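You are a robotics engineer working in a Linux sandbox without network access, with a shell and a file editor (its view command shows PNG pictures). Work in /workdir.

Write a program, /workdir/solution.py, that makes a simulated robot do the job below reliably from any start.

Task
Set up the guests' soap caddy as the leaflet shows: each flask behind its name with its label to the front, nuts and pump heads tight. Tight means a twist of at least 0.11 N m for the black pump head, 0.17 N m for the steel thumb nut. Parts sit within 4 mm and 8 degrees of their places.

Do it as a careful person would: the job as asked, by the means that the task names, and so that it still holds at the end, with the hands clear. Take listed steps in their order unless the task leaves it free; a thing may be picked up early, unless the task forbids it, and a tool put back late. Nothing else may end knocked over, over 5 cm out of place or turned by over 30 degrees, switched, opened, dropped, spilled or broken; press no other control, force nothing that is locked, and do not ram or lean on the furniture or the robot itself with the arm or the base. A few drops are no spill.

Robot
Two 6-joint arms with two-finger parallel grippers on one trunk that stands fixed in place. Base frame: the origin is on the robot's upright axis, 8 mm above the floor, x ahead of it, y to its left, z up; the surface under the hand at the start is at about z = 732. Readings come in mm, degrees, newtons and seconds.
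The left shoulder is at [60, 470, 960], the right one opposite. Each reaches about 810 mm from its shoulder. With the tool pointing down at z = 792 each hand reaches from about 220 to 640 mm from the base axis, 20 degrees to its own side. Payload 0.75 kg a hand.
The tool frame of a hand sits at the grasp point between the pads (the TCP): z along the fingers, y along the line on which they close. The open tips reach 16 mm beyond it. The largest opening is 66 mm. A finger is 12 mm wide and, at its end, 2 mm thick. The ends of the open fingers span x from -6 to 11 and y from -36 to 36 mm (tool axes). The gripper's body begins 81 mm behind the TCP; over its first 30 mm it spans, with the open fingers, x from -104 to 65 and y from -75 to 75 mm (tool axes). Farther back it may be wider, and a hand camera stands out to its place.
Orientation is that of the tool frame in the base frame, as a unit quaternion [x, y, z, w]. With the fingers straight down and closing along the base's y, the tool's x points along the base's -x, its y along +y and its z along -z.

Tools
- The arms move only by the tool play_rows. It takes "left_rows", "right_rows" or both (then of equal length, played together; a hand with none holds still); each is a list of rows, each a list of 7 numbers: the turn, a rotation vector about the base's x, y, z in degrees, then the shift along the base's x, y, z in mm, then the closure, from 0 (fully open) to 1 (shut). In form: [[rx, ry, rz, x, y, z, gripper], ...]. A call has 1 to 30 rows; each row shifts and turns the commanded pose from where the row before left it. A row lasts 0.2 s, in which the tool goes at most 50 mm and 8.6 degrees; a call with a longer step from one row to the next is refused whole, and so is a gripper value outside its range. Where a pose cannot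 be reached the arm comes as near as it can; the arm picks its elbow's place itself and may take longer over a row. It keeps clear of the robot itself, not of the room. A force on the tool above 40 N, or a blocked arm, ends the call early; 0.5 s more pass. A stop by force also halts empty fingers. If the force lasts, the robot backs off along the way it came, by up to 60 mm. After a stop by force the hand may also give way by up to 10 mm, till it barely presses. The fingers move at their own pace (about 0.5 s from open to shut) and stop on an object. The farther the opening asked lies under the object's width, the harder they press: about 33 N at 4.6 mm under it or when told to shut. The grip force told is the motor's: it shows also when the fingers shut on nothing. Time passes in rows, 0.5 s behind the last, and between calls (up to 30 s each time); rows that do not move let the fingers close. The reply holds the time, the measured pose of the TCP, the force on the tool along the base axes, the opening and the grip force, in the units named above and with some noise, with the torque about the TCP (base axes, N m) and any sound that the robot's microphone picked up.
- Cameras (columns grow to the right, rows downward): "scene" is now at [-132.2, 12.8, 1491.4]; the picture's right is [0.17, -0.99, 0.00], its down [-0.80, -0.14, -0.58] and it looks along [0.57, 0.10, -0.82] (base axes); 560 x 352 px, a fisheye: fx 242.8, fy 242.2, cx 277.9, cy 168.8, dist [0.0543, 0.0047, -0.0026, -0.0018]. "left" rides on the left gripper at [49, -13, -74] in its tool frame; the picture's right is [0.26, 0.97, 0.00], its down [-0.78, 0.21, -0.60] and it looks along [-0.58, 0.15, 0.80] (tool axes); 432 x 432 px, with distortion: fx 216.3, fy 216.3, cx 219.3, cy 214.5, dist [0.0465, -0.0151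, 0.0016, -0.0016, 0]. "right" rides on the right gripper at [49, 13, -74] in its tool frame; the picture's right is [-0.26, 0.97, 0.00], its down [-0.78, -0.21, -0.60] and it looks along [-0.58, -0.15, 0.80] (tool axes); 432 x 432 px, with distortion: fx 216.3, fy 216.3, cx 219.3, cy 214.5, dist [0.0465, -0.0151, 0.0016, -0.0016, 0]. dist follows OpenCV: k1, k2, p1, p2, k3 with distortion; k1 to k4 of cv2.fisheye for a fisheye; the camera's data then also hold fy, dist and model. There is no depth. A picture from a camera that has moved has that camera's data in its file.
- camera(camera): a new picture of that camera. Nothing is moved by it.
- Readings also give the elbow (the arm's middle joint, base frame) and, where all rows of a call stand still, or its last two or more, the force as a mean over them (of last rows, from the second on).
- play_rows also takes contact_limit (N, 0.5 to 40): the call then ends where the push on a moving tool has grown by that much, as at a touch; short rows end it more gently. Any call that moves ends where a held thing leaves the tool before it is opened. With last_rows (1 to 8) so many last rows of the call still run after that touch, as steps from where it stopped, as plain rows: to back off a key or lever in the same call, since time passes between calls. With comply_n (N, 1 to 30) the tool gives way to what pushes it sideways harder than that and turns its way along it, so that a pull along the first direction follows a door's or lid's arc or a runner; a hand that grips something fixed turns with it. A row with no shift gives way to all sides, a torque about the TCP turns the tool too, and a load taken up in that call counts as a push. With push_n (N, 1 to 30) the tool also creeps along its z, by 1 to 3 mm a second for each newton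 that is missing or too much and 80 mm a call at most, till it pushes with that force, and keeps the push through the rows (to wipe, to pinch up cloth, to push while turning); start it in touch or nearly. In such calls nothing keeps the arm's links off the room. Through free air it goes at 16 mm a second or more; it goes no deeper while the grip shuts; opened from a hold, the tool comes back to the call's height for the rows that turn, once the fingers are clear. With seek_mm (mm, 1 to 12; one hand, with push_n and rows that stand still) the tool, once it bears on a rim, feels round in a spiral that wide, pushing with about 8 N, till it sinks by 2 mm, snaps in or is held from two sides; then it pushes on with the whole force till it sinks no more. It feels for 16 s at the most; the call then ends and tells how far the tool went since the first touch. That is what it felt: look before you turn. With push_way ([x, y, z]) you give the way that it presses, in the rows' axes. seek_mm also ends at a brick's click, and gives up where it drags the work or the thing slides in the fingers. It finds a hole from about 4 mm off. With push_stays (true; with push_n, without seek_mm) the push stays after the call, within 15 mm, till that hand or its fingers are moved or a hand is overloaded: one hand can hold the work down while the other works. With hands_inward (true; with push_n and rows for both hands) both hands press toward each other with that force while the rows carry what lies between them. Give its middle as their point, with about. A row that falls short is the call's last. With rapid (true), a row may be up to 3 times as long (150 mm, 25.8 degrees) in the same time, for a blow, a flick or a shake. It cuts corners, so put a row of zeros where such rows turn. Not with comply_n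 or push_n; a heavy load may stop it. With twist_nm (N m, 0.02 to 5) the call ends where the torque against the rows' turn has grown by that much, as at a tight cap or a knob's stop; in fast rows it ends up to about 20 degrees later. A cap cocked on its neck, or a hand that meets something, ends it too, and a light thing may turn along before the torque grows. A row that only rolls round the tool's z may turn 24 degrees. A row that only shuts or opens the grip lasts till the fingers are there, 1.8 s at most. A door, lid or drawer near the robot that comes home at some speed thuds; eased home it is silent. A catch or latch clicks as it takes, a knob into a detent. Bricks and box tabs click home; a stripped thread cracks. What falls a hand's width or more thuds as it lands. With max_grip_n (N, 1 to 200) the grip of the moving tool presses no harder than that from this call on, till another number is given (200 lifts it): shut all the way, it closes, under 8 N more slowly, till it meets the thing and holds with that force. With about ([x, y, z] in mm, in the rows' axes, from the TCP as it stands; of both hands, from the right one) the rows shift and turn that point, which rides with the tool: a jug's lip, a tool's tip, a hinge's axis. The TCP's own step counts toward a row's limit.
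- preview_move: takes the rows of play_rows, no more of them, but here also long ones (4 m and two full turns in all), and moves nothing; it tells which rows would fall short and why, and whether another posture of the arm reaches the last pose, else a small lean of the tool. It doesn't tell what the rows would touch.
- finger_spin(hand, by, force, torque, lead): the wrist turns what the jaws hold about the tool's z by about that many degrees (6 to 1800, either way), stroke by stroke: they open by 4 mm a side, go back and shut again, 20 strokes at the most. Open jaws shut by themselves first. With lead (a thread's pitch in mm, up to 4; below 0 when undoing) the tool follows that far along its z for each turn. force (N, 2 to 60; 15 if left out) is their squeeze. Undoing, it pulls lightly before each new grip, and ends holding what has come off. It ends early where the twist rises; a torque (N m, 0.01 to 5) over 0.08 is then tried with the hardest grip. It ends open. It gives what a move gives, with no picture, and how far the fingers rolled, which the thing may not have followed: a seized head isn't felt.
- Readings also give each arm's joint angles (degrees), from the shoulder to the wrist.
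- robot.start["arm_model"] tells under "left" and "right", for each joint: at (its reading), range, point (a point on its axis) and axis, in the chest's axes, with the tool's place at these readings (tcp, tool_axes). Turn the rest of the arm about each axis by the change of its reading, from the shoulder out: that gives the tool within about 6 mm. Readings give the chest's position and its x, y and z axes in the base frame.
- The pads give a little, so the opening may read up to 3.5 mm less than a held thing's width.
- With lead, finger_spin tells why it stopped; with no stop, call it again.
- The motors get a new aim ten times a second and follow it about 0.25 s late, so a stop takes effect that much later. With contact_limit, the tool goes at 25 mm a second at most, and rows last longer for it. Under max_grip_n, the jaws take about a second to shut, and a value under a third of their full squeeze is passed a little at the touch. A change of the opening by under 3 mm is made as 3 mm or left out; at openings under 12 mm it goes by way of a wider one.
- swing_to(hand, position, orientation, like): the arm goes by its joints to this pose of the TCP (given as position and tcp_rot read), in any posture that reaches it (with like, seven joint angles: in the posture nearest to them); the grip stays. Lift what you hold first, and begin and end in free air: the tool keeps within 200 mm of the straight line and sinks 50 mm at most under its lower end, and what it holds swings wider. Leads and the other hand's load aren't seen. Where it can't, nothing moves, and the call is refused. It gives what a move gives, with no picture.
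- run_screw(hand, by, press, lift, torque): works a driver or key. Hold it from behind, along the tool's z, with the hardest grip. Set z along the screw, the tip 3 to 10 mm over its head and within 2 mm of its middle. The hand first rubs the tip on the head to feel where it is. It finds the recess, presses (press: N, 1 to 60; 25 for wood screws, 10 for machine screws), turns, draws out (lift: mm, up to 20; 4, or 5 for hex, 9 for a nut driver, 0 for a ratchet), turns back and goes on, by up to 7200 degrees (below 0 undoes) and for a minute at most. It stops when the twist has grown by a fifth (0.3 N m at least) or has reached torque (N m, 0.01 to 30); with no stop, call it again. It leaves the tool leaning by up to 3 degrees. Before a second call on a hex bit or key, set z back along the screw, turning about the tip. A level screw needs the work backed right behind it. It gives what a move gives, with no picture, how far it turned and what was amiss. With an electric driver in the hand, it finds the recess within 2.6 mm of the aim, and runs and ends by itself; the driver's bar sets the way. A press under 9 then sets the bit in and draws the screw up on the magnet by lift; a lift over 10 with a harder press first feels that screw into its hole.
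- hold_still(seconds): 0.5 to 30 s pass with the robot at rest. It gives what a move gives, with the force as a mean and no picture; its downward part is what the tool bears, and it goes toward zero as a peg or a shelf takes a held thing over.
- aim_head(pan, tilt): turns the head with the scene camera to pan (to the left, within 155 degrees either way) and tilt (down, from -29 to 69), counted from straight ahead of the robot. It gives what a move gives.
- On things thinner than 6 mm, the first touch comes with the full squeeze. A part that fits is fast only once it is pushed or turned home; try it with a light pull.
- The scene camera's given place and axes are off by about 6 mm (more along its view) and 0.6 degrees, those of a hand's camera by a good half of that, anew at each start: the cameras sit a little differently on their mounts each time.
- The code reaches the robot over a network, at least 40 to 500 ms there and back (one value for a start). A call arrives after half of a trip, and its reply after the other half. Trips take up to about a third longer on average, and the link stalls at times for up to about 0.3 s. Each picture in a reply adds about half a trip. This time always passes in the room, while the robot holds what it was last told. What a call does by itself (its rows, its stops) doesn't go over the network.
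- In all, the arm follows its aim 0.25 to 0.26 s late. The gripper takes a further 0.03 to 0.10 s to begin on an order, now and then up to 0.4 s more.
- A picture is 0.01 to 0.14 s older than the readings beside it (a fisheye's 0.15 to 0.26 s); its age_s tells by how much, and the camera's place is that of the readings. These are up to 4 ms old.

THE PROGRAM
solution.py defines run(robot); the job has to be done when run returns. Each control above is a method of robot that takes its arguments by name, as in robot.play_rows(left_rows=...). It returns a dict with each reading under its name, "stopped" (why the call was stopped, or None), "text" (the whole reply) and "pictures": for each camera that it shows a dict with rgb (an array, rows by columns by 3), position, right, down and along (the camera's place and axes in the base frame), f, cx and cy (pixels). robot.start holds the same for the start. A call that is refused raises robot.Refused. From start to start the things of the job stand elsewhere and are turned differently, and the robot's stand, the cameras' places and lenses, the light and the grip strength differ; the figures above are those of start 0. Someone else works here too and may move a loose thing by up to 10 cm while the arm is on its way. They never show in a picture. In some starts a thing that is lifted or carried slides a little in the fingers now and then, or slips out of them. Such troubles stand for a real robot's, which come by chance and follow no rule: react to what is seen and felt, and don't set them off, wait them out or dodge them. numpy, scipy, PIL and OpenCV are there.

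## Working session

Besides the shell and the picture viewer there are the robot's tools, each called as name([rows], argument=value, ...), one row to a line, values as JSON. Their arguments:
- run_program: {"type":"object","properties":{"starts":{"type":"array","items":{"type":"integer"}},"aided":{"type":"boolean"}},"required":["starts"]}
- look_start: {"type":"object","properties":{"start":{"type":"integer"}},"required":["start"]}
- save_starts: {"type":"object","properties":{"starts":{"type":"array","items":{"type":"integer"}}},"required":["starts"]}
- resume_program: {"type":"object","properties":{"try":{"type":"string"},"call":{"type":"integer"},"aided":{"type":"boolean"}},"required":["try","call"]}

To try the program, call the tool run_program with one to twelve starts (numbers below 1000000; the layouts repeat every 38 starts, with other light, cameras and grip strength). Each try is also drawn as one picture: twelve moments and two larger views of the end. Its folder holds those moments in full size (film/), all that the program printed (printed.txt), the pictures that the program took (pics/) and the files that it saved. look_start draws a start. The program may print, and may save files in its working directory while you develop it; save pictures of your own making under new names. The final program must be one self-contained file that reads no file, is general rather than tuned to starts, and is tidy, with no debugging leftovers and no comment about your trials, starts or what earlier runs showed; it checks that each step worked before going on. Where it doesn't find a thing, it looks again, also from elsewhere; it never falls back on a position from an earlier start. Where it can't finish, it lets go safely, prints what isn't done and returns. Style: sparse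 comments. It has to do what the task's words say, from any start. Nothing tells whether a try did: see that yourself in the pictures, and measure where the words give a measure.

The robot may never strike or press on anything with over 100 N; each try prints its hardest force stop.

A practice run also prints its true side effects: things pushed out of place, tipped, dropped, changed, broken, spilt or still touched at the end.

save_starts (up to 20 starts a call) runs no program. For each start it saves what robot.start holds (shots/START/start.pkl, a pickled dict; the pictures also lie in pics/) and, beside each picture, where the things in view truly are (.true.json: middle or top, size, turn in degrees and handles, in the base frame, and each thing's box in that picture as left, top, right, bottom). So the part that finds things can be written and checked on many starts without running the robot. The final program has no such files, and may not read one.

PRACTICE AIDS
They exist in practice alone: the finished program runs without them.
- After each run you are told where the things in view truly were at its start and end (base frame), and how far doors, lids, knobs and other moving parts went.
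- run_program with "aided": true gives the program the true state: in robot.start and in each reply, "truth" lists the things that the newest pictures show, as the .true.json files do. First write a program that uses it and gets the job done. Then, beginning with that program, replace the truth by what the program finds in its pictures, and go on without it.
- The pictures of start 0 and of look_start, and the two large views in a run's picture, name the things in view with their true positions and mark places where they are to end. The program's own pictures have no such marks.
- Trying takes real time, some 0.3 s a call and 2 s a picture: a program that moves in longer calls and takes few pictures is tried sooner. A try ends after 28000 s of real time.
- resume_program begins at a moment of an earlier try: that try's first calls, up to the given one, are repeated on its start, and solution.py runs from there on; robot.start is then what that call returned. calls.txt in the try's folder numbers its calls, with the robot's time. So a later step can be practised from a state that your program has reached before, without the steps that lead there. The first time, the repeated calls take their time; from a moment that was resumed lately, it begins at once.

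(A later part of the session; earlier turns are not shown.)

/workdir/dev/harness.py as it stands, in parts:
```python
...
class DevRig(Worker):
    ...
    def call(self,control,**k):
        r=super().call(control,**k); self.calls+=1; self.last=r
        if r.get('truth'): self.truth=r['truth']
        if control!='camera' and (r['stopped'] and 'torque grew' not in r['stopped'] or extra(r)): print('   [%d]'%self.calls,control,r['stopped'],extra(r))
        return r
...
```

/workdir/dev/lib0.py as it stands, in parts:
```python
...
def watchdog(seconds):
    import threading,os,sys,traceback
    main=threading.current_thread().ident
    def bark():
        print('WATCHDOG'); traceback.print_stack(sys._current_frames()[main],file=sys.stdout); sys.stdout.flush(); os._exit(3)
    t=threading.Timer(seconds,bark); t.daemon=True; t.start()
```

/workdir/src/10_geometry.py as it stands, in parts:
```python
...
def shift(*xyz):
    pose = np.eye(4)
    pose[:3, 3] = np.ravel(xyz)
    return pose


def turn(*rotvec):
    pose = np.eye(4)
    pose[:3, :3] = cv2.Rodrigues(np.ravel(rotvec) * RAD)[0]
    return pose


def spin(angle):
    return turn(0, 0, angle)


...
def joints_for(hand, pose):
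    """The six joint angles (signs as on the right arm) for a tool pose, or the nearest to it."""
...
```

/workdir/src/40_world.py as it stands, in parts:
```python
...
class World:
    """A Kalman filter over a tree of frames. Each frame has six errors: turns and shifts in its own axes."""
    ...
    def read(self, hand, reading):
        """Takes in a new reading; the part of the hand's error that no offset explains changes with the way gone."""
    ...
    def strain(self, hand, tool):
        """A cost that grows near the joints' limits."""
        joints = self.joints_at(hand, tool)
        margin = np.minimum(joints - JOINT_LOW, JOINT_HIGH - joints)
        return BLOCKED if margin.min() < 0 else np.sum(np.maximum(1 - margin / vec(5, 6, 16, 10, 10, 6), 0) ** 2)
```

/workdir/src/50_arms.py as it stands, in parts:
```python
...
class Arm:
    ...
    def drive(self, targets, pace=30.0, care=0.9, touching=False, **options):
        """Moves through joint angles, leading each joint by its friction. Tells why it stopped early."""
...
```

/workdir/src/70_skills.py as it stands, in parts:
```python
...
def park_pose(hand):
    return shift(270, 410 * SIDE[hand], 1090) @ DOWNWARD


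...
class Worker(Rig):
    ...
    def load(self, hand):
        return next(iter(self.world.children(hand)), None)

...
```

View /workdir/pics/lay.png

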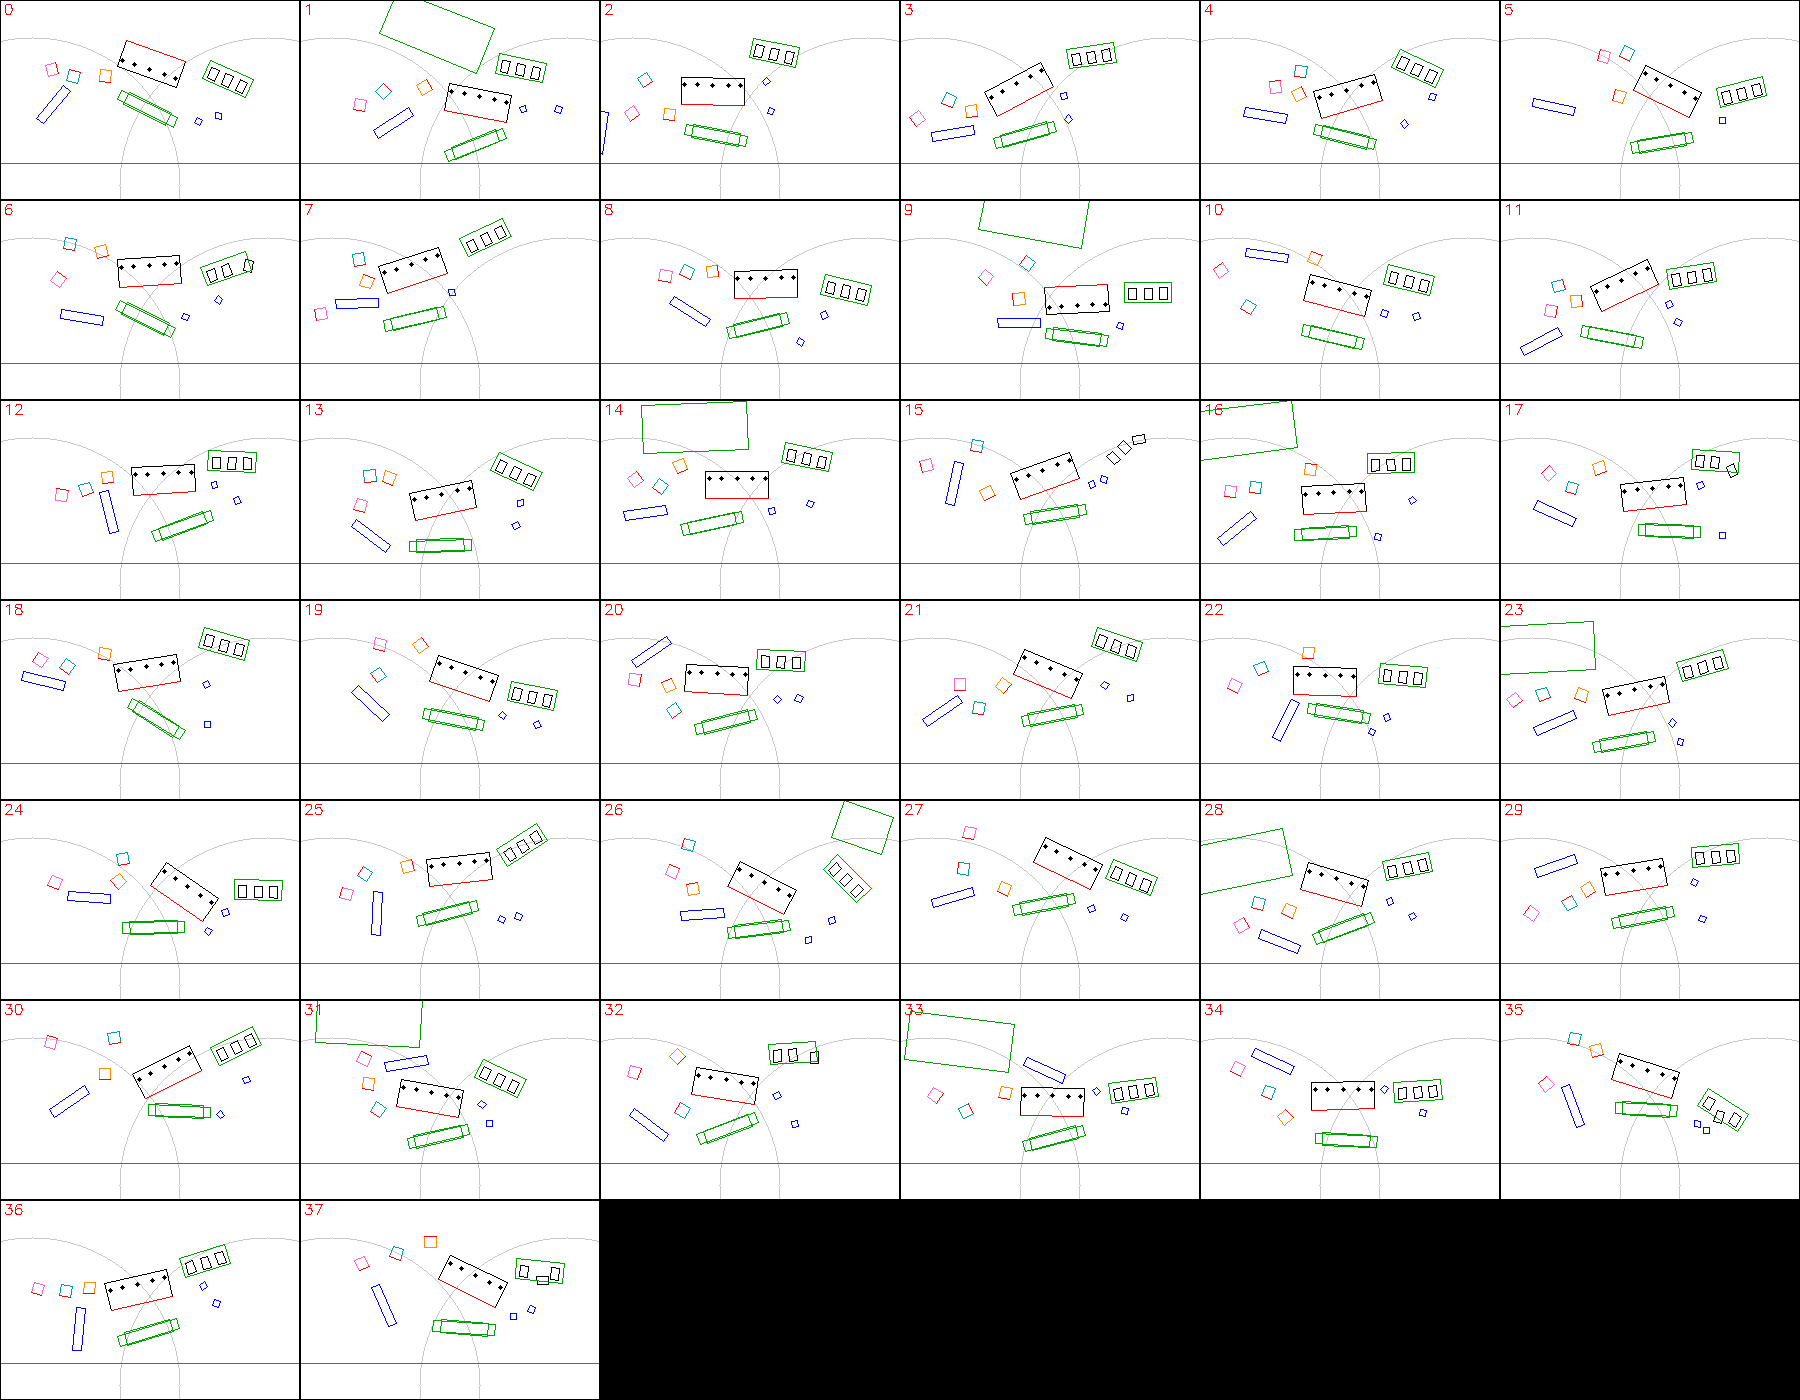

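```bash
cd /workdir; cat > solution.py <<'E'
import sys; sys.path.insert(0,'/workdir/dev')
from harness import *
def run(robot):
    watchdog(900)
    rig=DevRig(robot); w=rig.world; log=[('start',{k:v for k,v in robot.start.items() if k!='pictures'})]
    def snap(c,tag):
        r=rig.call('camera',camera=c); log.append((tag,c,dict(r)))
    def go(h,pose):
        a=rig.arms[h]; q=joints_for(h,pose)
        if w.strain(h,pose)>=BLOCKED: print('blocked',h,q); return False
        a.drive(np.linspace(a.joints,q,12)[1:],pace=40); return True
    for h in HANDS: go(h,park_pose(h))
    rig.call('aim_head',pan=0,tilt=50); snap('scene','s')
    for h in HANDS:
        snap(h,'v0')
        for i,(x,y,z,yaw,lean) in enumerate([(430,440,1065,0,0),(470,400,1065,-70,0),(400,170,1065,-20,0),(280,110,1065,-10,-8),(380,130,1065,55,0)]):
            if go(h,shift(x,y*SIDE[h],z)@spin(yaw*SIDE[h])@turn(0,-lean,0)@DOWNWARD): snap(h,f'v{i+1}')
        go(h,park_pose(h))
    pickle.dump(log,open('survey.pkl','wb'))
E
python3 - <<'E'
import sys; sys.path.insert(0,'/workdir/dev')
from core import *
w=World()
for h in HANDS:
    w.read(h,park_pose(h))
for x,y,z,yaw,lean in [(430,440,1065,0,0),(470,400,1065,-70,0),(400,170,1065,-20,0),(280,110,1065,-10,-8),(380,130,1065,55,0)]:
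    p=shift(x,y,z)@spin(yaw)@turn(0,-lean,0)@DOWNWARD; print(joints_for('left',p),w.strain('left',p))
P=[]
for s in range(40):
    d=pickle.load(open(f'/workdir/shots/{s}/start.pkl','rb')); P.append(d['left_position']+d['right_position'])
P=np.array(P); print(P.min(0),P.max(0))
E
```

```text
[-4.6  2.2 86.4  0.  91.4 -4.6] 0.0
[-9.7 11.1 74.7  0.  94.2 60.3] 0.0
[-41.4  19.4  62.6   0.   98.  -21.4] 0.0
[-55.9  16.5  67.4  -5.9 101.7 -46.8] 0.0
[ -46.7   22.8   57.4    0.    99.8 -101.7] 0.0
[ 266.6   19.7  992.3  245.1 -663.1  994.9] [ 398.   646.5 1135.   417.1  -43.7 1131.5]
```

run_program(starts=[380,381,382,383,384,385,386,387,388,389,390,391], aided=true)

```text
start 380: the program ran to its end; ended at 50 s after 28 calls; force stops 0; side effects: none; picture: runs/031_start380/film.png
truly, at the start (base frame, mm): black bottle caddy middle [545.0, -6.0, 804.0], turned 71.0 degrees; steel drip dish middle [381.0, 387.0, 738.0], turned 140.0 degrees; teal shampoo flask middle [495.0, 306.0, 802.0], turned 75.0 degrees; pink conditioner flask middle [522.0, 392.0, 802.0], turned 15.0 degrees; orange shower gel flask middle [496.0, 178.0, 802.0], turned -94.0 degrees; silver lock plate middle [365.0, 10.0, 748.0], turned -116.0 degrees; steel thumb nut middle [313.0, -194.0, 739.0], turned -121.0 degrees; steel thumb nut middle [336.0, -274.0, 739.0], turned -95.0 degrees; black pump head middle [503.0, -253.0, 820.0], turned -114.0 degrees; black pump head middle [478.0, -309.0, 820.0], turned -114.0 degrees; black pump head middle [453.0, -366.0, 820.0], turned -114.0 degrees; grey plate rest middle [365.0, 10.0, 738.0], turned -116.0 degrees; grey drying stand middle [484.0, -312.0, 788.0], turned -114.0 degrees
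truly, at the end (base frame, mm): black bottle caddy middle [545.0, -6.0, 804.0], turned 71.0 degrees; steel drip dish middle [381.0, 387.0, 738.0], turned 140.0 degrees; teal shampoo flask middle [495.0, 306.0, 802.0], turned 75.0 degrees; pink conditioner flask middle [522.0, 392.0, 802.0], turned 15.0 degrees; orange shower gel flask middle [496.0, 178.0, 802.0], turned -94.0 degrees; silver lock plate middle [365.0, 10.0, 748.0], turned -116.0 degrees; steel thumb nut middle [313.0, -194.0, 739.0], turned -121.0 degrees; steel thumb nut middle [336.0, -274.0, 739.0], turned -95.0 degrees; black pump head middle [503.0, -253.0, 820.0], turned -114.0 degrees; black pump head middle [478.0, -309.0, 820.0], turned -114.0 degrees; black pump head middle [453.0, -366.0, 820.0], turned -114.0 degrees; grey drying stand middle [484.0, -312.0, 788.0], turned -114.0 degrees

start 381: the program ran to its end; ended at 50 s after 28 calls; force stops 0; side effects: none; picture: runs/031_start381/film.png
truly, at the start (base frame, mm): black bottle caddy middle [388.0, -112.0, 807.0], turned -101.0 degrees; steel drip dish middle [308.0, 226.0, 741.0], turned -57.0 degrees; teal shampoo flask middle [434.0, 266.0, 805.0], turned 44.0 degrees; pink conditioner flask middle [381.0, 361.0, 805.0], turned -102.0 degrees; orange shower gel flask middle [450.0, 102.0, 805.0], turned 33.0 degrees; silver lock plate middle [221.0, -102.0, 751.0], turned -68.0 degrees; steel thumb nut middle [363.0, -293.0, 742.0], turned -73.0 degrees; steel thumb nut middle [361.0, -434.0, 742.0], turned 162.0 degrees; black pump head middle [534.0, -221.0, 823.0], turned -102.0 degrees; black pump head middle [520.0, -282.0, 823.0], turned -102.0 degrees; black pump head middle [507.0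, -343.0, 823.0], turned -102.0 degrees; grey plate rest middle [221.0, -102.0, 741.0], turned -68.0 degrees; soap caddy leaflet middle [675.0, 52.0, 867.0], turned -112.0 degrees; grey drying stand middle [527.0, -283.0, 791.0], turned -102.0 degrees
truly, at the end (base frame, mm): black bottle caddy middle [388.0, -112.0, 807.0], turned -101.0 degrees; steel drip dish middle [308.0, 226.0, 741.0], turned -57.0 degrees; teal shampoo flask middle [434.0, 266.0, 805.0], turned 44.0 degrees; pink conditioner flask middle [381.0, 361.0, 805.0], turned -102.0 degrees; orange shower gel flask middle [450.0, 102.0, 805.0], turned 33.0 degrees; silver lock plate middle [221.0, -102.0, 751.0], turned -68.0 degrees; steel thumb nut middle [363.0, -293.0, 742.0], turned -73.0 degrees; steel thumb nut middle [361.0, -434.0, 742.0], turned 162.0 degrees; black pump head middle [534.0, -221.0, 823.0], turned -102.0 degrees; black pump head middle [520.0, -282.0, 823.0], turned -102.0 degrees; black pump head middle [507.0, -343.0, 823.0], turned -102.0 degrees; grey drying stand middle [527.0, -283.0, 791.0], turned -102.0 degrees

start 382: the program ran to its end; ended at 49 s after 28 calls; force stops 0; side effects: none; picture: runs/031_start382/film.png
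truly, at the start (base frame, mm): black bottle caddy middle [434.0, 149.0, 813.0], turned -91.0 degrees; steel drip dish middle [269.0, 597.0, 747.0], turned -8.0 degrees; teal shampoo flask middle [480.0, 420.0, 811.0], turned -55.0 degrees; pink conditioner flask middle [346.0, 472.0, 811.0], turned -54.0 degrees; orange shower gel flask middle [341.0, 323.0, 811.0], turned -94.0 degrees; silver lock plate middle [258.0, 136.0, 757.0], turned -101.0 degrees; steel thumb nut middle [355.0, -84.0, 747.0], turned -107.0 degrees; steel thumb nut middle [474.0, -65.0, 747.0], turned -51.0 degrees; black pump head middle [595.0, -36.0, 829.0], turned -102.0 degrees; black pump head middle [582.0, -96.0, 829.0], turned -102.0 degrees; black pump head middle [569.0, -157.0, 829.0], turned -102.0 degrees; grey plate rest middle [258.0, 136.0, 747.0], turned -101.0 degrees; grey drying stand middle [589.0, -98.0, 797.0], turned -102.0 degrees
truly, at the end (base frame, mm): black bottle caddy middle [434.0, 149.0, 813.0], turned -91.0 degrees; steel drip dish middle [269.0, 597.0, 747.0], turned -8.0 degrees; teal shampoo flask middle [480.0, 420.0, 811.0], turned -55.0 degrees; pink conditioner flask middle [346.0, 472.0, 811.0], turned -54.0 degrees; orange shower gel flask middle [341.0, 323.0, 811.0], turned -94.0 degrees; silver lock plate middle [258.0, 136.0, 757.0], turned -101.0 degrees; steel thumb nut middle [355.0, -84.0, 747.0], turned -107.0 degrees; steel thumb nut middle [474.0, -65.0, 747.0], turned -51.0 degrees; black pump head middle [595.0, -36.0, 829.0], turned -102.0 degrees; black pump head middle [582.0, -96.0, 829.0], turned -102.0 degrees; black pump head middle [569.0, -157.0, 829.0], turned -102.0 degrees; grey plate rest middle [258.0, 136.0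, 747.0], turned -101.0 degrees

start 383: the program ran to its end; ended at 56 s after 28 calls; force stops 0; side effects: none; picture: runs/031_start383/film.png
truly, at the start (base frame, mm): black bottle caddy middle [442.0, 123.0, 810.0], turned -62.0 degrees; steel drip dish middle [265.0, 388.0, 744.0], turned 99.0 degrees; teal shampoo flask middle [399.0, 403.0, 808.0], turned -112.0 degrees; pink conditioner flask middle [326.0, 531.0, 808.0], turned -143.0 degrees; orange shower gel flask middle [355.0, 314.0, 808.0], turned -83.0 degrees; silver lock plate middle [261.0, 100.0, 754.0], turned -74.0 degrees; steel thumb nut middle [324.0, -74.0, 745.0], turned -45.0 degrees; steel thumb nut middle [417.0, -57.0, 745.0], turned -82.0 degrees; black pump head middle [562.0, -105.0, 826.0], turned -82.0 degrees; black pump head middle [570.0, -166.0, 826.0], turned -82.0 degrees; black pump head middle [579.0, -227.0, 826.0], turned -82.0 degrees; grey drying stand middle [577.0, -165.0, 794.0], turned -82.0 degrees; grey plate rest middle [261.0, 100.0, 744.0], turned -74.0 degrees; soap caddy leaflet middle [642.0, 302.0, 870.0], turned -84.0 degrees
truly, at the end (base frame, mm): black bottle caddy middle [442.0, 123.0, 810.0], turned -62.0 degrees; steel drip dish middle [265.0, 388.0, 744.0], turned 99.0 degrees; teal shampoo flask middle [399.0, 403.0, 808.0], turned -112.0 degrees; pink conditioner flask middle [326.0, 531.0, 808.0], turned -143.0 degrees; orange shower gel flask middle [355.0, 314.0, 808.0], turned -83.0 degrees; silver lock plate middle [261.0, 100.0, 754.0], turned -74.0 degrees; steel thumb nut middle [324.0, -74.0, 745.0], turned -45.0 degrees; steel thumb nut middle [417.0, -57.0, 745.0], turned -82.0 degrees; black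 pump head middle [562.0, -105.0, 826.0], turned -82.0 degrees; black pump head middle [570.0, -166.0, 826.0], turned -82.0 degrees; black pump head middle [579.0, -227.0, 826.0], turned -82.0 degrees

start 384: the program ran to its end; ended at 55 s after 28 calls; force stops 0; side effects: none; picture: runs/031_start384/film.png
truly, at the start (base frame, mm): black bottle caddy middle [415.0, 8.0, 822.0], turned -74.0 degrees; steel drip dish middle [337.0, 338.0, 756.0], turned -99.0 degrees; teal shampoo flask middle [514.0, 197.0, 820.0], turned -97.0 degrees; pink conditioner flask middle [452.0, 298.0, 820.0], turned 95.0 degrees; orange shower gel flask middle [424.0, 204.0, 820.0], turned 28.0 degrees; silver lock plate middle [251.0, 21.0, 766.0], turned -104.0 degrees; steel thumb nut middle [304.0, -217.0, 757.0], turned -136.0 degrees; steel thumb nut middle [413.0, -330.0, 757.0], turned -102.0 degrees; black pump head middle [546.0, -212.0, 838.0], turned -115.0 degrees; black pump head middle [520.0, -268.0, 838.0], turned -115.0 degrees; black pump head middle [494.0, -324.0, 838.0], turned -115.0 degrees; grey drying stand middle [526.0, -271.0, 806.0], turned -115.0 degrees; grey plate rest middle [251.0, 21.0, 756.0], turned -104.0 degrees; notebook middle [740.0, -324.0, 756.0], turned -7.0 degrees
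truly, at the end (base frame, mm): black bottle caddy middle [415.0, 8.0, 822.0], turned -74.0 degrees; steel drip dish middle [337.0, 338.0, 756.0], turned -99.0 degrees; teal shampoo flask middle [514.0, 197.0, 820.0], turned -97.0 degrees; pink conditioner flask middle [452.0, 298.0, 820.0], turned 95.0 degrees; orange shower gel flask middle [424.0, 204.0, 820.0], turned 28.0 degrees; silver lock plate middle [251.0, 21.0, 766.0], turned -104.0 degrees; steel thumb nut middle [304.0, -217.0, 757.0], turned -136.0 degrees; steel thumb nut middle [413.0, -330.0, 757.0], turned -102.0 degrees; black pump head middle [546.0, -212.0, 838.0], turned -115.0 degrees; black pump head middle [520.0, -268.0, 838.0], turned -115.0 degrees; black pump head middle [494.0, -324.0, 838.0], turned -115.0 degrees; grey drying stand middle [526.0, -271.0, 806.0], turned -115.0 degrees

start 385: the program ran to its end; ended at 56 s after 28 calls; force stops 0; side effects: none; picture: runs/031_start385/film.png
truly, at the start (base frame, mm): black bottle caddy middle [434.0, -70.0, 808.0], turned -116.0 degrees; steel drip dish middle [372.0, 385.0, 742.0], turned -102.0 degrees; teal shampoo flask middle [586.0, 91.0, 806.0], turned -116.0 degrees; pink conditioner flask middle [573.0, 184.0, 806.0], turned 165.0 degrees; orange shower gel flask middle [414.0, 123.0, 806.0], turned 163.0 degrees; silver lock plate middle [229.0, -47.0, 752.0], turned -80.0 degrees; steel thumb nut middle [319.0, -289.0, 743.0], turned 86.0 degrees; black pump head middle [410.0, -307.0, 824.0], turned -76.0 degrees; black pump head middle [425.0, -368.0, 824.0], turned -76.0 degrees; black pump head middle [440.0, -428.0, 824.0], turned -76.0 degrees; grey drying stand middle [432.0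, -366.0, 792.0], turned -76.0 degrees; grey plate rest middle [229.0, -47.0, 742.0], turned -80.0 degrees
truly, at the end (base frame, mm): black bottle caddy middle [434.0, -70.0, 808.0], turned -116.0 degrees; steel drip dish middle [372.0, 385.0, 742.0], turned -102.0 degrees; teal shampoo flask middle [586.0, 91.0, 806.0], turned -116.0 degrees; pink conditioner flask middle [573.0, 184.0, 806.0], turned 165.0 degrees; orange shower gel flask middle [414.0, 123.0, 806.0], turned 163.0 degrees; silver lock plate middle [229.0, -47.0, 752.0], turned -80.0 degrees; steel thumb nut middle [319.0, -289.0, 743.0], turned 86.0 degrees; steel thumb nut middle [195.0, -232.0, 743.0], turned -131.0 degrees; black pump head middle [410.0, -307.0, 824.0], turned -76.0 degrees; black pump head middle [425.0, -368.0, 824.0], turned -76.0 degrees; black pump head middle [440.0, -428.0, 824.0], turned -76.0 degrees; grey drying stand middle [432.0, -366.0, 792.0], turned -76.0 degrees

start 386: the program ran to its end; ended at 54 s after 28 calls; force stops 0; side effects: none; picture: runs/031_start386/film.png
truly, at the start (base frame, mm): black bottle caddy middle [459.0, -42.0, 822.0], turned -86.0 degrees; steel drip dish middle [274.0, 228.0, 756.0], turned 81.0 degrees; teal shampoo flask middle [571.0, 275.0, 820.0], turned -102.0 degrees; pink conditioner flask middle [429.0, 322.0, 820.0], turned 54.0 degrees; orange shower gel flask middle [538.0, 150.0, 820.0], turned -75.0 degrees; silver lock plate middle [269.0, -27.0, 766.0], turned -117.0 degrees; steel thumb nut middle [278.0, -186.0, 756.0], turned -107.0 degrees; steel thumb nut middle [345.0, -320.0, 756.0], turned -129.0 degrees; black pump head middle [443.0, -293.0, 838.0], turned -71.0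 degrees; black pump head middle [463.0, -352.0, 838.0], turned -71.0 degrees; black pump head middle [482.0, -438.0, 769.0], turned -100.0 degrees; grey drying stand middle [470.0, -350.0, 806.0], turned -71.0 degrees; grey plate rest middle [269.0, -27.0, 756.0], turned -117.0 degrees
truly, at the end (base frame, mm): black bottle caddy middle [459.0, -42.0, 822.0], turned -86.0 degrees; steel drip dish middle [274.0, 228.0, 756.0], turned 81.0 degrees; teal shampoo flask middle [571.0, 275.0, 820.0], turned -102.0 degrees; pink conditioner flask middle [429.0, 322.0, 820.0], turned 54.0 degrees; orange shower gel flask middle [538.0, 150.0, 820.0], turned -75.0 degrees; silver lock plate middle [269.0, -27.0, 766.0], turned -117.0 degrees; steel thumb nut middle [278.0, -186.0, 756.0], turned -107.0 degrees; steel thumb nut middle [345.0, -320.0, 756.0], turned -129.0 degrees; black pump head middle [443.0, -293.0, 838.0], turned -71.0 degrees; black pump head middle [463.0, -352.0, 838.0], turned -71.0 degrees; black pump head middle [482.0, -438.0, 769.0], turned -100.0 degrees; grey drying stand middle [470.0, -350.0, 806.0], turned -71.0 degrees

start 387: the program ran to its end; ended at 48 s after 28 calls; force stops 0; side effects: none; picture: runs/031_start387/film.png
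truly, at the start (base frame, mm): black bottle caddy middle [519.0, 148.0, 804.0], turned -72.0 degrees; steel drip dish middle [386.0, 371.0, 738.0], turned 92.0 degrees; teal shampoo flask middle [562.0, 363.0, 802.0], turned -80.0 degrees; pink conditioner flask middle [343.0, 516.0, 802.0], turned -168.0 degrees; orange shower gel flask middle [473.0, 332.0, 802.0], turned 71.0 degrees; silver lock plate middle [324.0, 141.0, 748.0], turned -77.0 degrees; steel thumb nut middle [430.0, -8.0, 739.0], turned 2.0 degrees; steel thumb nut middle [477.0, -212.0, 739.0], turned -64.0 degrees; black pump head middle [616.0, -90.0, 820.0], turned -64.0 degrees; black pump head middle [643.0, -145.0, 820.0], turned -64.0 degrees; black pump head middle [670.0, -201.0, 820.0], turned -64.0 degrees; grey plate rest middle [324.0, 141.0, 738.0], turned -77.0 degrees
truly, at the end (base frame, mm): black bottle caddy middle [519.0, 148.0, 804.0], turned -72.0 degrees; steel drip dish middle [386.0, 371.0, 738.0], turned 92.0 degrees; teal shampoo flask middle [562.0, 363.0, 802.0], turned -80.0 degrees; pink conditioner flask middle [343.0, 516.0, 802.0], turned -168.0 degrees; orange shower gel flask middle [473.0, 332.0, 802.0], turned 71.0 degrees; silver lock plate middle [324.0, 141.0, 748.0], turned -77.0 degrees; steel thumb nut middle [430.0, -8.0, 739.0], turned 2.0 degrees; black pump head middle [616.0, -90.0, 820.0], turned -64.0 degrees; black pump head middle [643.0, -145.0, 820.0], turned -64.0 degrees; black pump head middle [670.0, -201.0, 820.0], turned -64.0 degrees

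start 388: the program ran to its end; ended at 48 s after 28 calls; force stops 0; side effects: none; picture: runs/031_start388/film.png
truly, at the start (base frame, mm): black bottle caddy middle [463.0, -64.0, 812.0], turned -89.0 degrees; steel drip dish middle [354.0, 239.0, 746.0], turned -123.0 degrees; teal shampoo flask middle [512.0, 251.0, 810.0], turned -114.0 degrees; pink conditioner flask middle [496.0, 338.0, 810.0], turned -100.0 degrees; orange shower gel flask middle [513.0, 149.0, 810.0], turned 6.0 degrees; silver lock plate middle [298.0, -32.0, 756.0], turned -76.0 degrees; steel thumb nut middle [232.0, -202.0, 747.0], turned -34.0 degrees; steel thumb nut middle [340.0, -297.0, 747.0], turned -64.0 degrees; black pump head middle [447.0, -323.0, 828.0], turned -103.0 degrees; black pump head middle [434.0, -383.0, 828.0], turned -103.0 degrees; black pump head middle [420.0, -444.0, 828.0], turned -103.0 degrees; grey plate rest middle [298.0, -32.0, 746.0], turned -76.0 degrees; grey drying stand middle [440.0, -385.0, 796.0], turned -103.0 degrees
truly, at the end (base frame, mm): black bottle caddy middle [463.0, -64.0, 812.0], turned -89.0 degrees; steel drip dish middle [354.0, 239.0, 746.0], turned -123.0 degrees; teal shampoo flask middle [512.0, 251.0, 810.0], turned -114.0 degrees; pink conditioner flask middle [496.0, 338.0, 810.0], turned -100.0 degrees; orange shower gel flask middle [513.0, 149.0, 810.0], turned 6.0 degrees; silver lock plate middle [298.0, -32.0, 756.0], turned -76.0 degrees; steel thumb nut middle [232.0, -202.0, 747.0], turned -34.0 degrees; steel thumb nut middle [340.0, -297.0, 747.0], turned -64.0 degrees; black pump head middle [447.0, -323.0, 828.0], turned -103.0 degrees; black pump head middle [434.0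, -383.0, 828.0], turned -103.0 degrees; black pump head middle [420.0, -444.0, 828.0], turned -103.0 degrees; grey drying stand middle [440.0, -385.0, 796.0], turned -103.0 degrees

start 389: the program ran to its end; ended at 49 s after 28 calls; force stops 0; side effects: none; picture: runs/031_start389/film.png
truly, at the start (base frame, mm): black bottle caddy middle [402.0, -108.0, 815.0], turned 93.0 degrees; steel drip dish middle [308.0, 123.0, 749.0], turned -89.0 degrees; teal shampoo flask middle [546.0, 90.0, 813.0], turned 142.0 degrees; pink conditioner flask middle [491.0, 256.0, 813.0], turned -130.0 degrees; orange shower gel flask middle [404.0, 124.0, 813.0], turned -174.0 degrees; silver lock plate middle [251.0, -107.0, 759.0], turned -97.0 degrees; steel thumb nut middle [297.0, -281.0, 750.0], turned -103.0 degrees; steel thumb nut middle [212.0, -294.0, 750.0], turned -97.0 degrees; black pump head middle [425.0, -330.0, 831.0], turned -90.0 degrees; black pump head middle [425.0, -392.0, 831.0], turned -90.0 degrees; black pump head middle [426.0, -454.0, 831.0], turned -90.0 degrees; grey drying stand middle [432.0, -392.0, 799.0], turned -90.0 degrees; grey plate rest middle [251.0, -107.0, 749.0], turned -97.0 degrees
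truly, at the end (base frame, mm): black bottle caddy middle [402.0, -108.0, 815.0], turned 93.0 degrees; steel drip dish middle [308.0, 123.0, 749.0], turned -89.0 degrees; teal shampoo flask middle [546.0, 90.0, 813.0], turned 142.0 degrees; pink conditioner flask middle [491.0, 256.0, 813.0], turned -130.0 degrees; orange shower gel flask middle [404.0, 124.0, 813.0], turned -174.0 degrees; silver lock plate middle [251.0, -107.0, 759.0], turned -97.0 degrees; steel thumb nut middle [297.0, -281.0, 750.0], turned -103.0 degrees; steel thumb nut middle [212.0, -294.0, 750.0], turned -97.0 degrees; black pump head middle [425.0, -330.0, 831.0], turned -90.0 degrees; black pump head middle [425.0, -392.0, 831.0], turned -90.0 degrees; black pump head middle [426.0, -454.0, 831.0], turned -90.0 degrees; grey drying stand middle [432.0, -392.0, 799.0], turned -90.0 degrees

start 390: the program ran to its end; ended at 47 s after 28 calls; force stops 0; side effects: none; picture: runs/031_start390/film.png
truly, at the start (base frame, mm): black bottle caddy middle [418.0, 50.0, 815.0], turned -105.0 degrees; steel drip dish middle [578.0, 331.0, 749.0], turned -98.0 degrees; teal shampoo flask middle [372.0, 405.0, 813.0], turned -122.0 degrees; pink conditioner flask middle [519.0, 515.0, 813.0], turned 127.0 degrees; orange shower gel flask middle [566.0, 141.0, 813.0], turned 69.0 degrees; silver lock plate middle [252.0, 69.0, 759.0], turned -103.0 degrees; steel thumb nut middle [347.0, -139.0, 750.0], turned -110.0 degrees; steel thumb nut middle [335.0, -267.0, 750.0], turned -71.0 degrees; black pump head middle [487.0, -174.0, 831.0], turned -104.0 degrees; black pump head middle [472.0, -235.0, 831.0], turned -104.0 degrees; black pump head middle [457.0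, -295.0, 831.0], turned -104.0 degrees; grey drying stand middle [478.0, -236.0, 799.0], turned -104.0 degrees; grey plate rest middle [252.0, 69.0, 749.0], turned -103.0 degrees
truly, at the end (base frame, mm): black bottle caddy middle [418.0, 50.0, 815.0], turned -105.0 degrees; steel drip dish middle [578.0, 331.0, 749.0], turned -98.0 degrees; teal shampoo flask middle [372.0, 405.0, 813.0], turned -122.0 degrees; pink conditioner flask middle [519.0, 515.0, 813.0], turned 127.0 degrees; orange shower gel flask middle [566.0, 141.0, 813.0], turned 69.0 degrees; silver lock plate middle [252.0, 69.0, 759.0], turned -103.0 degrees; steel thumb nut middle [347.0, -139.0, 750.0], turned -110.0 degrees; steel thumb nut middle [335.0, -267.0, 750.0], turned -71.0 degrees; black pump head middle [487.0, -174.0, 831.0], turned -104.0 degrees; black pump head middle [472.0, -235.0, 831.0], turned -104.0 degrees; black pump head middle [457.0, -295.0, 831.0], turned -104.0 degrees; grey drying stand middle [478.0, -236.0, 799.0], turned -104.0 degrees

start 391: the program ran to its end; ended at 52 s after 28 calls; force stops 0; side effects: none; picture: runs/031_start391/film.png
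truly, at the start (base frame, mm): black bottle caddy middle [457.0, 102.0, 816.0], turned -65.0 degrees; steel drip dish middle [234.0, 435.0, 750.0], turned -61.0 degrees; teal shampoo flask middle [456.0, 366.0, 814.0], turned 16.0 degrees; pink conditioner flask middle [356.0, 396.0, 814.0], turned -13.0 degrees; orange shower gel flask middle [395.0, 294.0, 814.0], turned 2.0 degrees; silver lock plate middle [252.0, 153.0, 760.0], turned -101.0 degrees; steel thumb nut middle [383.0, -77.0, 751.0], turned 22.0 degrees; steel thumb nut middle [309.0, -112.0, 751.0], turned -121.0 degrees; black pump head middle [480.0, -107.0, 832.0], turned -81.0 degrees; black pump head middle [490.0, -168.0, 832.0], turned -81.0 degrees; black pump head middle [500.0, -230.0, 832.0], turned -81.0 degrees; grey drying stand middle [497.0, -167.0, 800.0], turned -81.0 degrees; grey plate rest middle [252.0, 153.0, 750.0], turned -101.0 degrees
truly, at the end (base frame, mm): black bottle caddy middle [457.0, 102.0, 816.0], turned -65.0 degrees; steel drip dish middle [234.0, 435.0, 750.0], turned -61.0 degrees; teal shampoo flask middle [456.0, 366.0, 814.0], turned 16.0 degrees; pink conditioner flask middle [356.0, 396.0, 814.0], turned -13.0 degrees; orange shower gel flask middle [395.0, 294.0, 814.0], turned 2.0 degrees; silver lock plate middle [252.0, 153.0, 760.0], turned -101.0 degrees; steel thumb nut middle [383.0, -77.0, 751.0], turned 22.0 degrees; steel thumb nut middle [309.0, -112.0, 751.0], turned -121.0 degrees; black pump head middle [480.0, -107.0, 832.0], turned -81.0 degrees; black pump head middle [490.0, -168.0, 832.0], turned -81.0 degrees; black pump head middle [500.0, -230.0, 832.0], turned -81.0 degrees; grey plate rest middle [252.0, 153.0, 750.0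], turned -101.0 degrees
```

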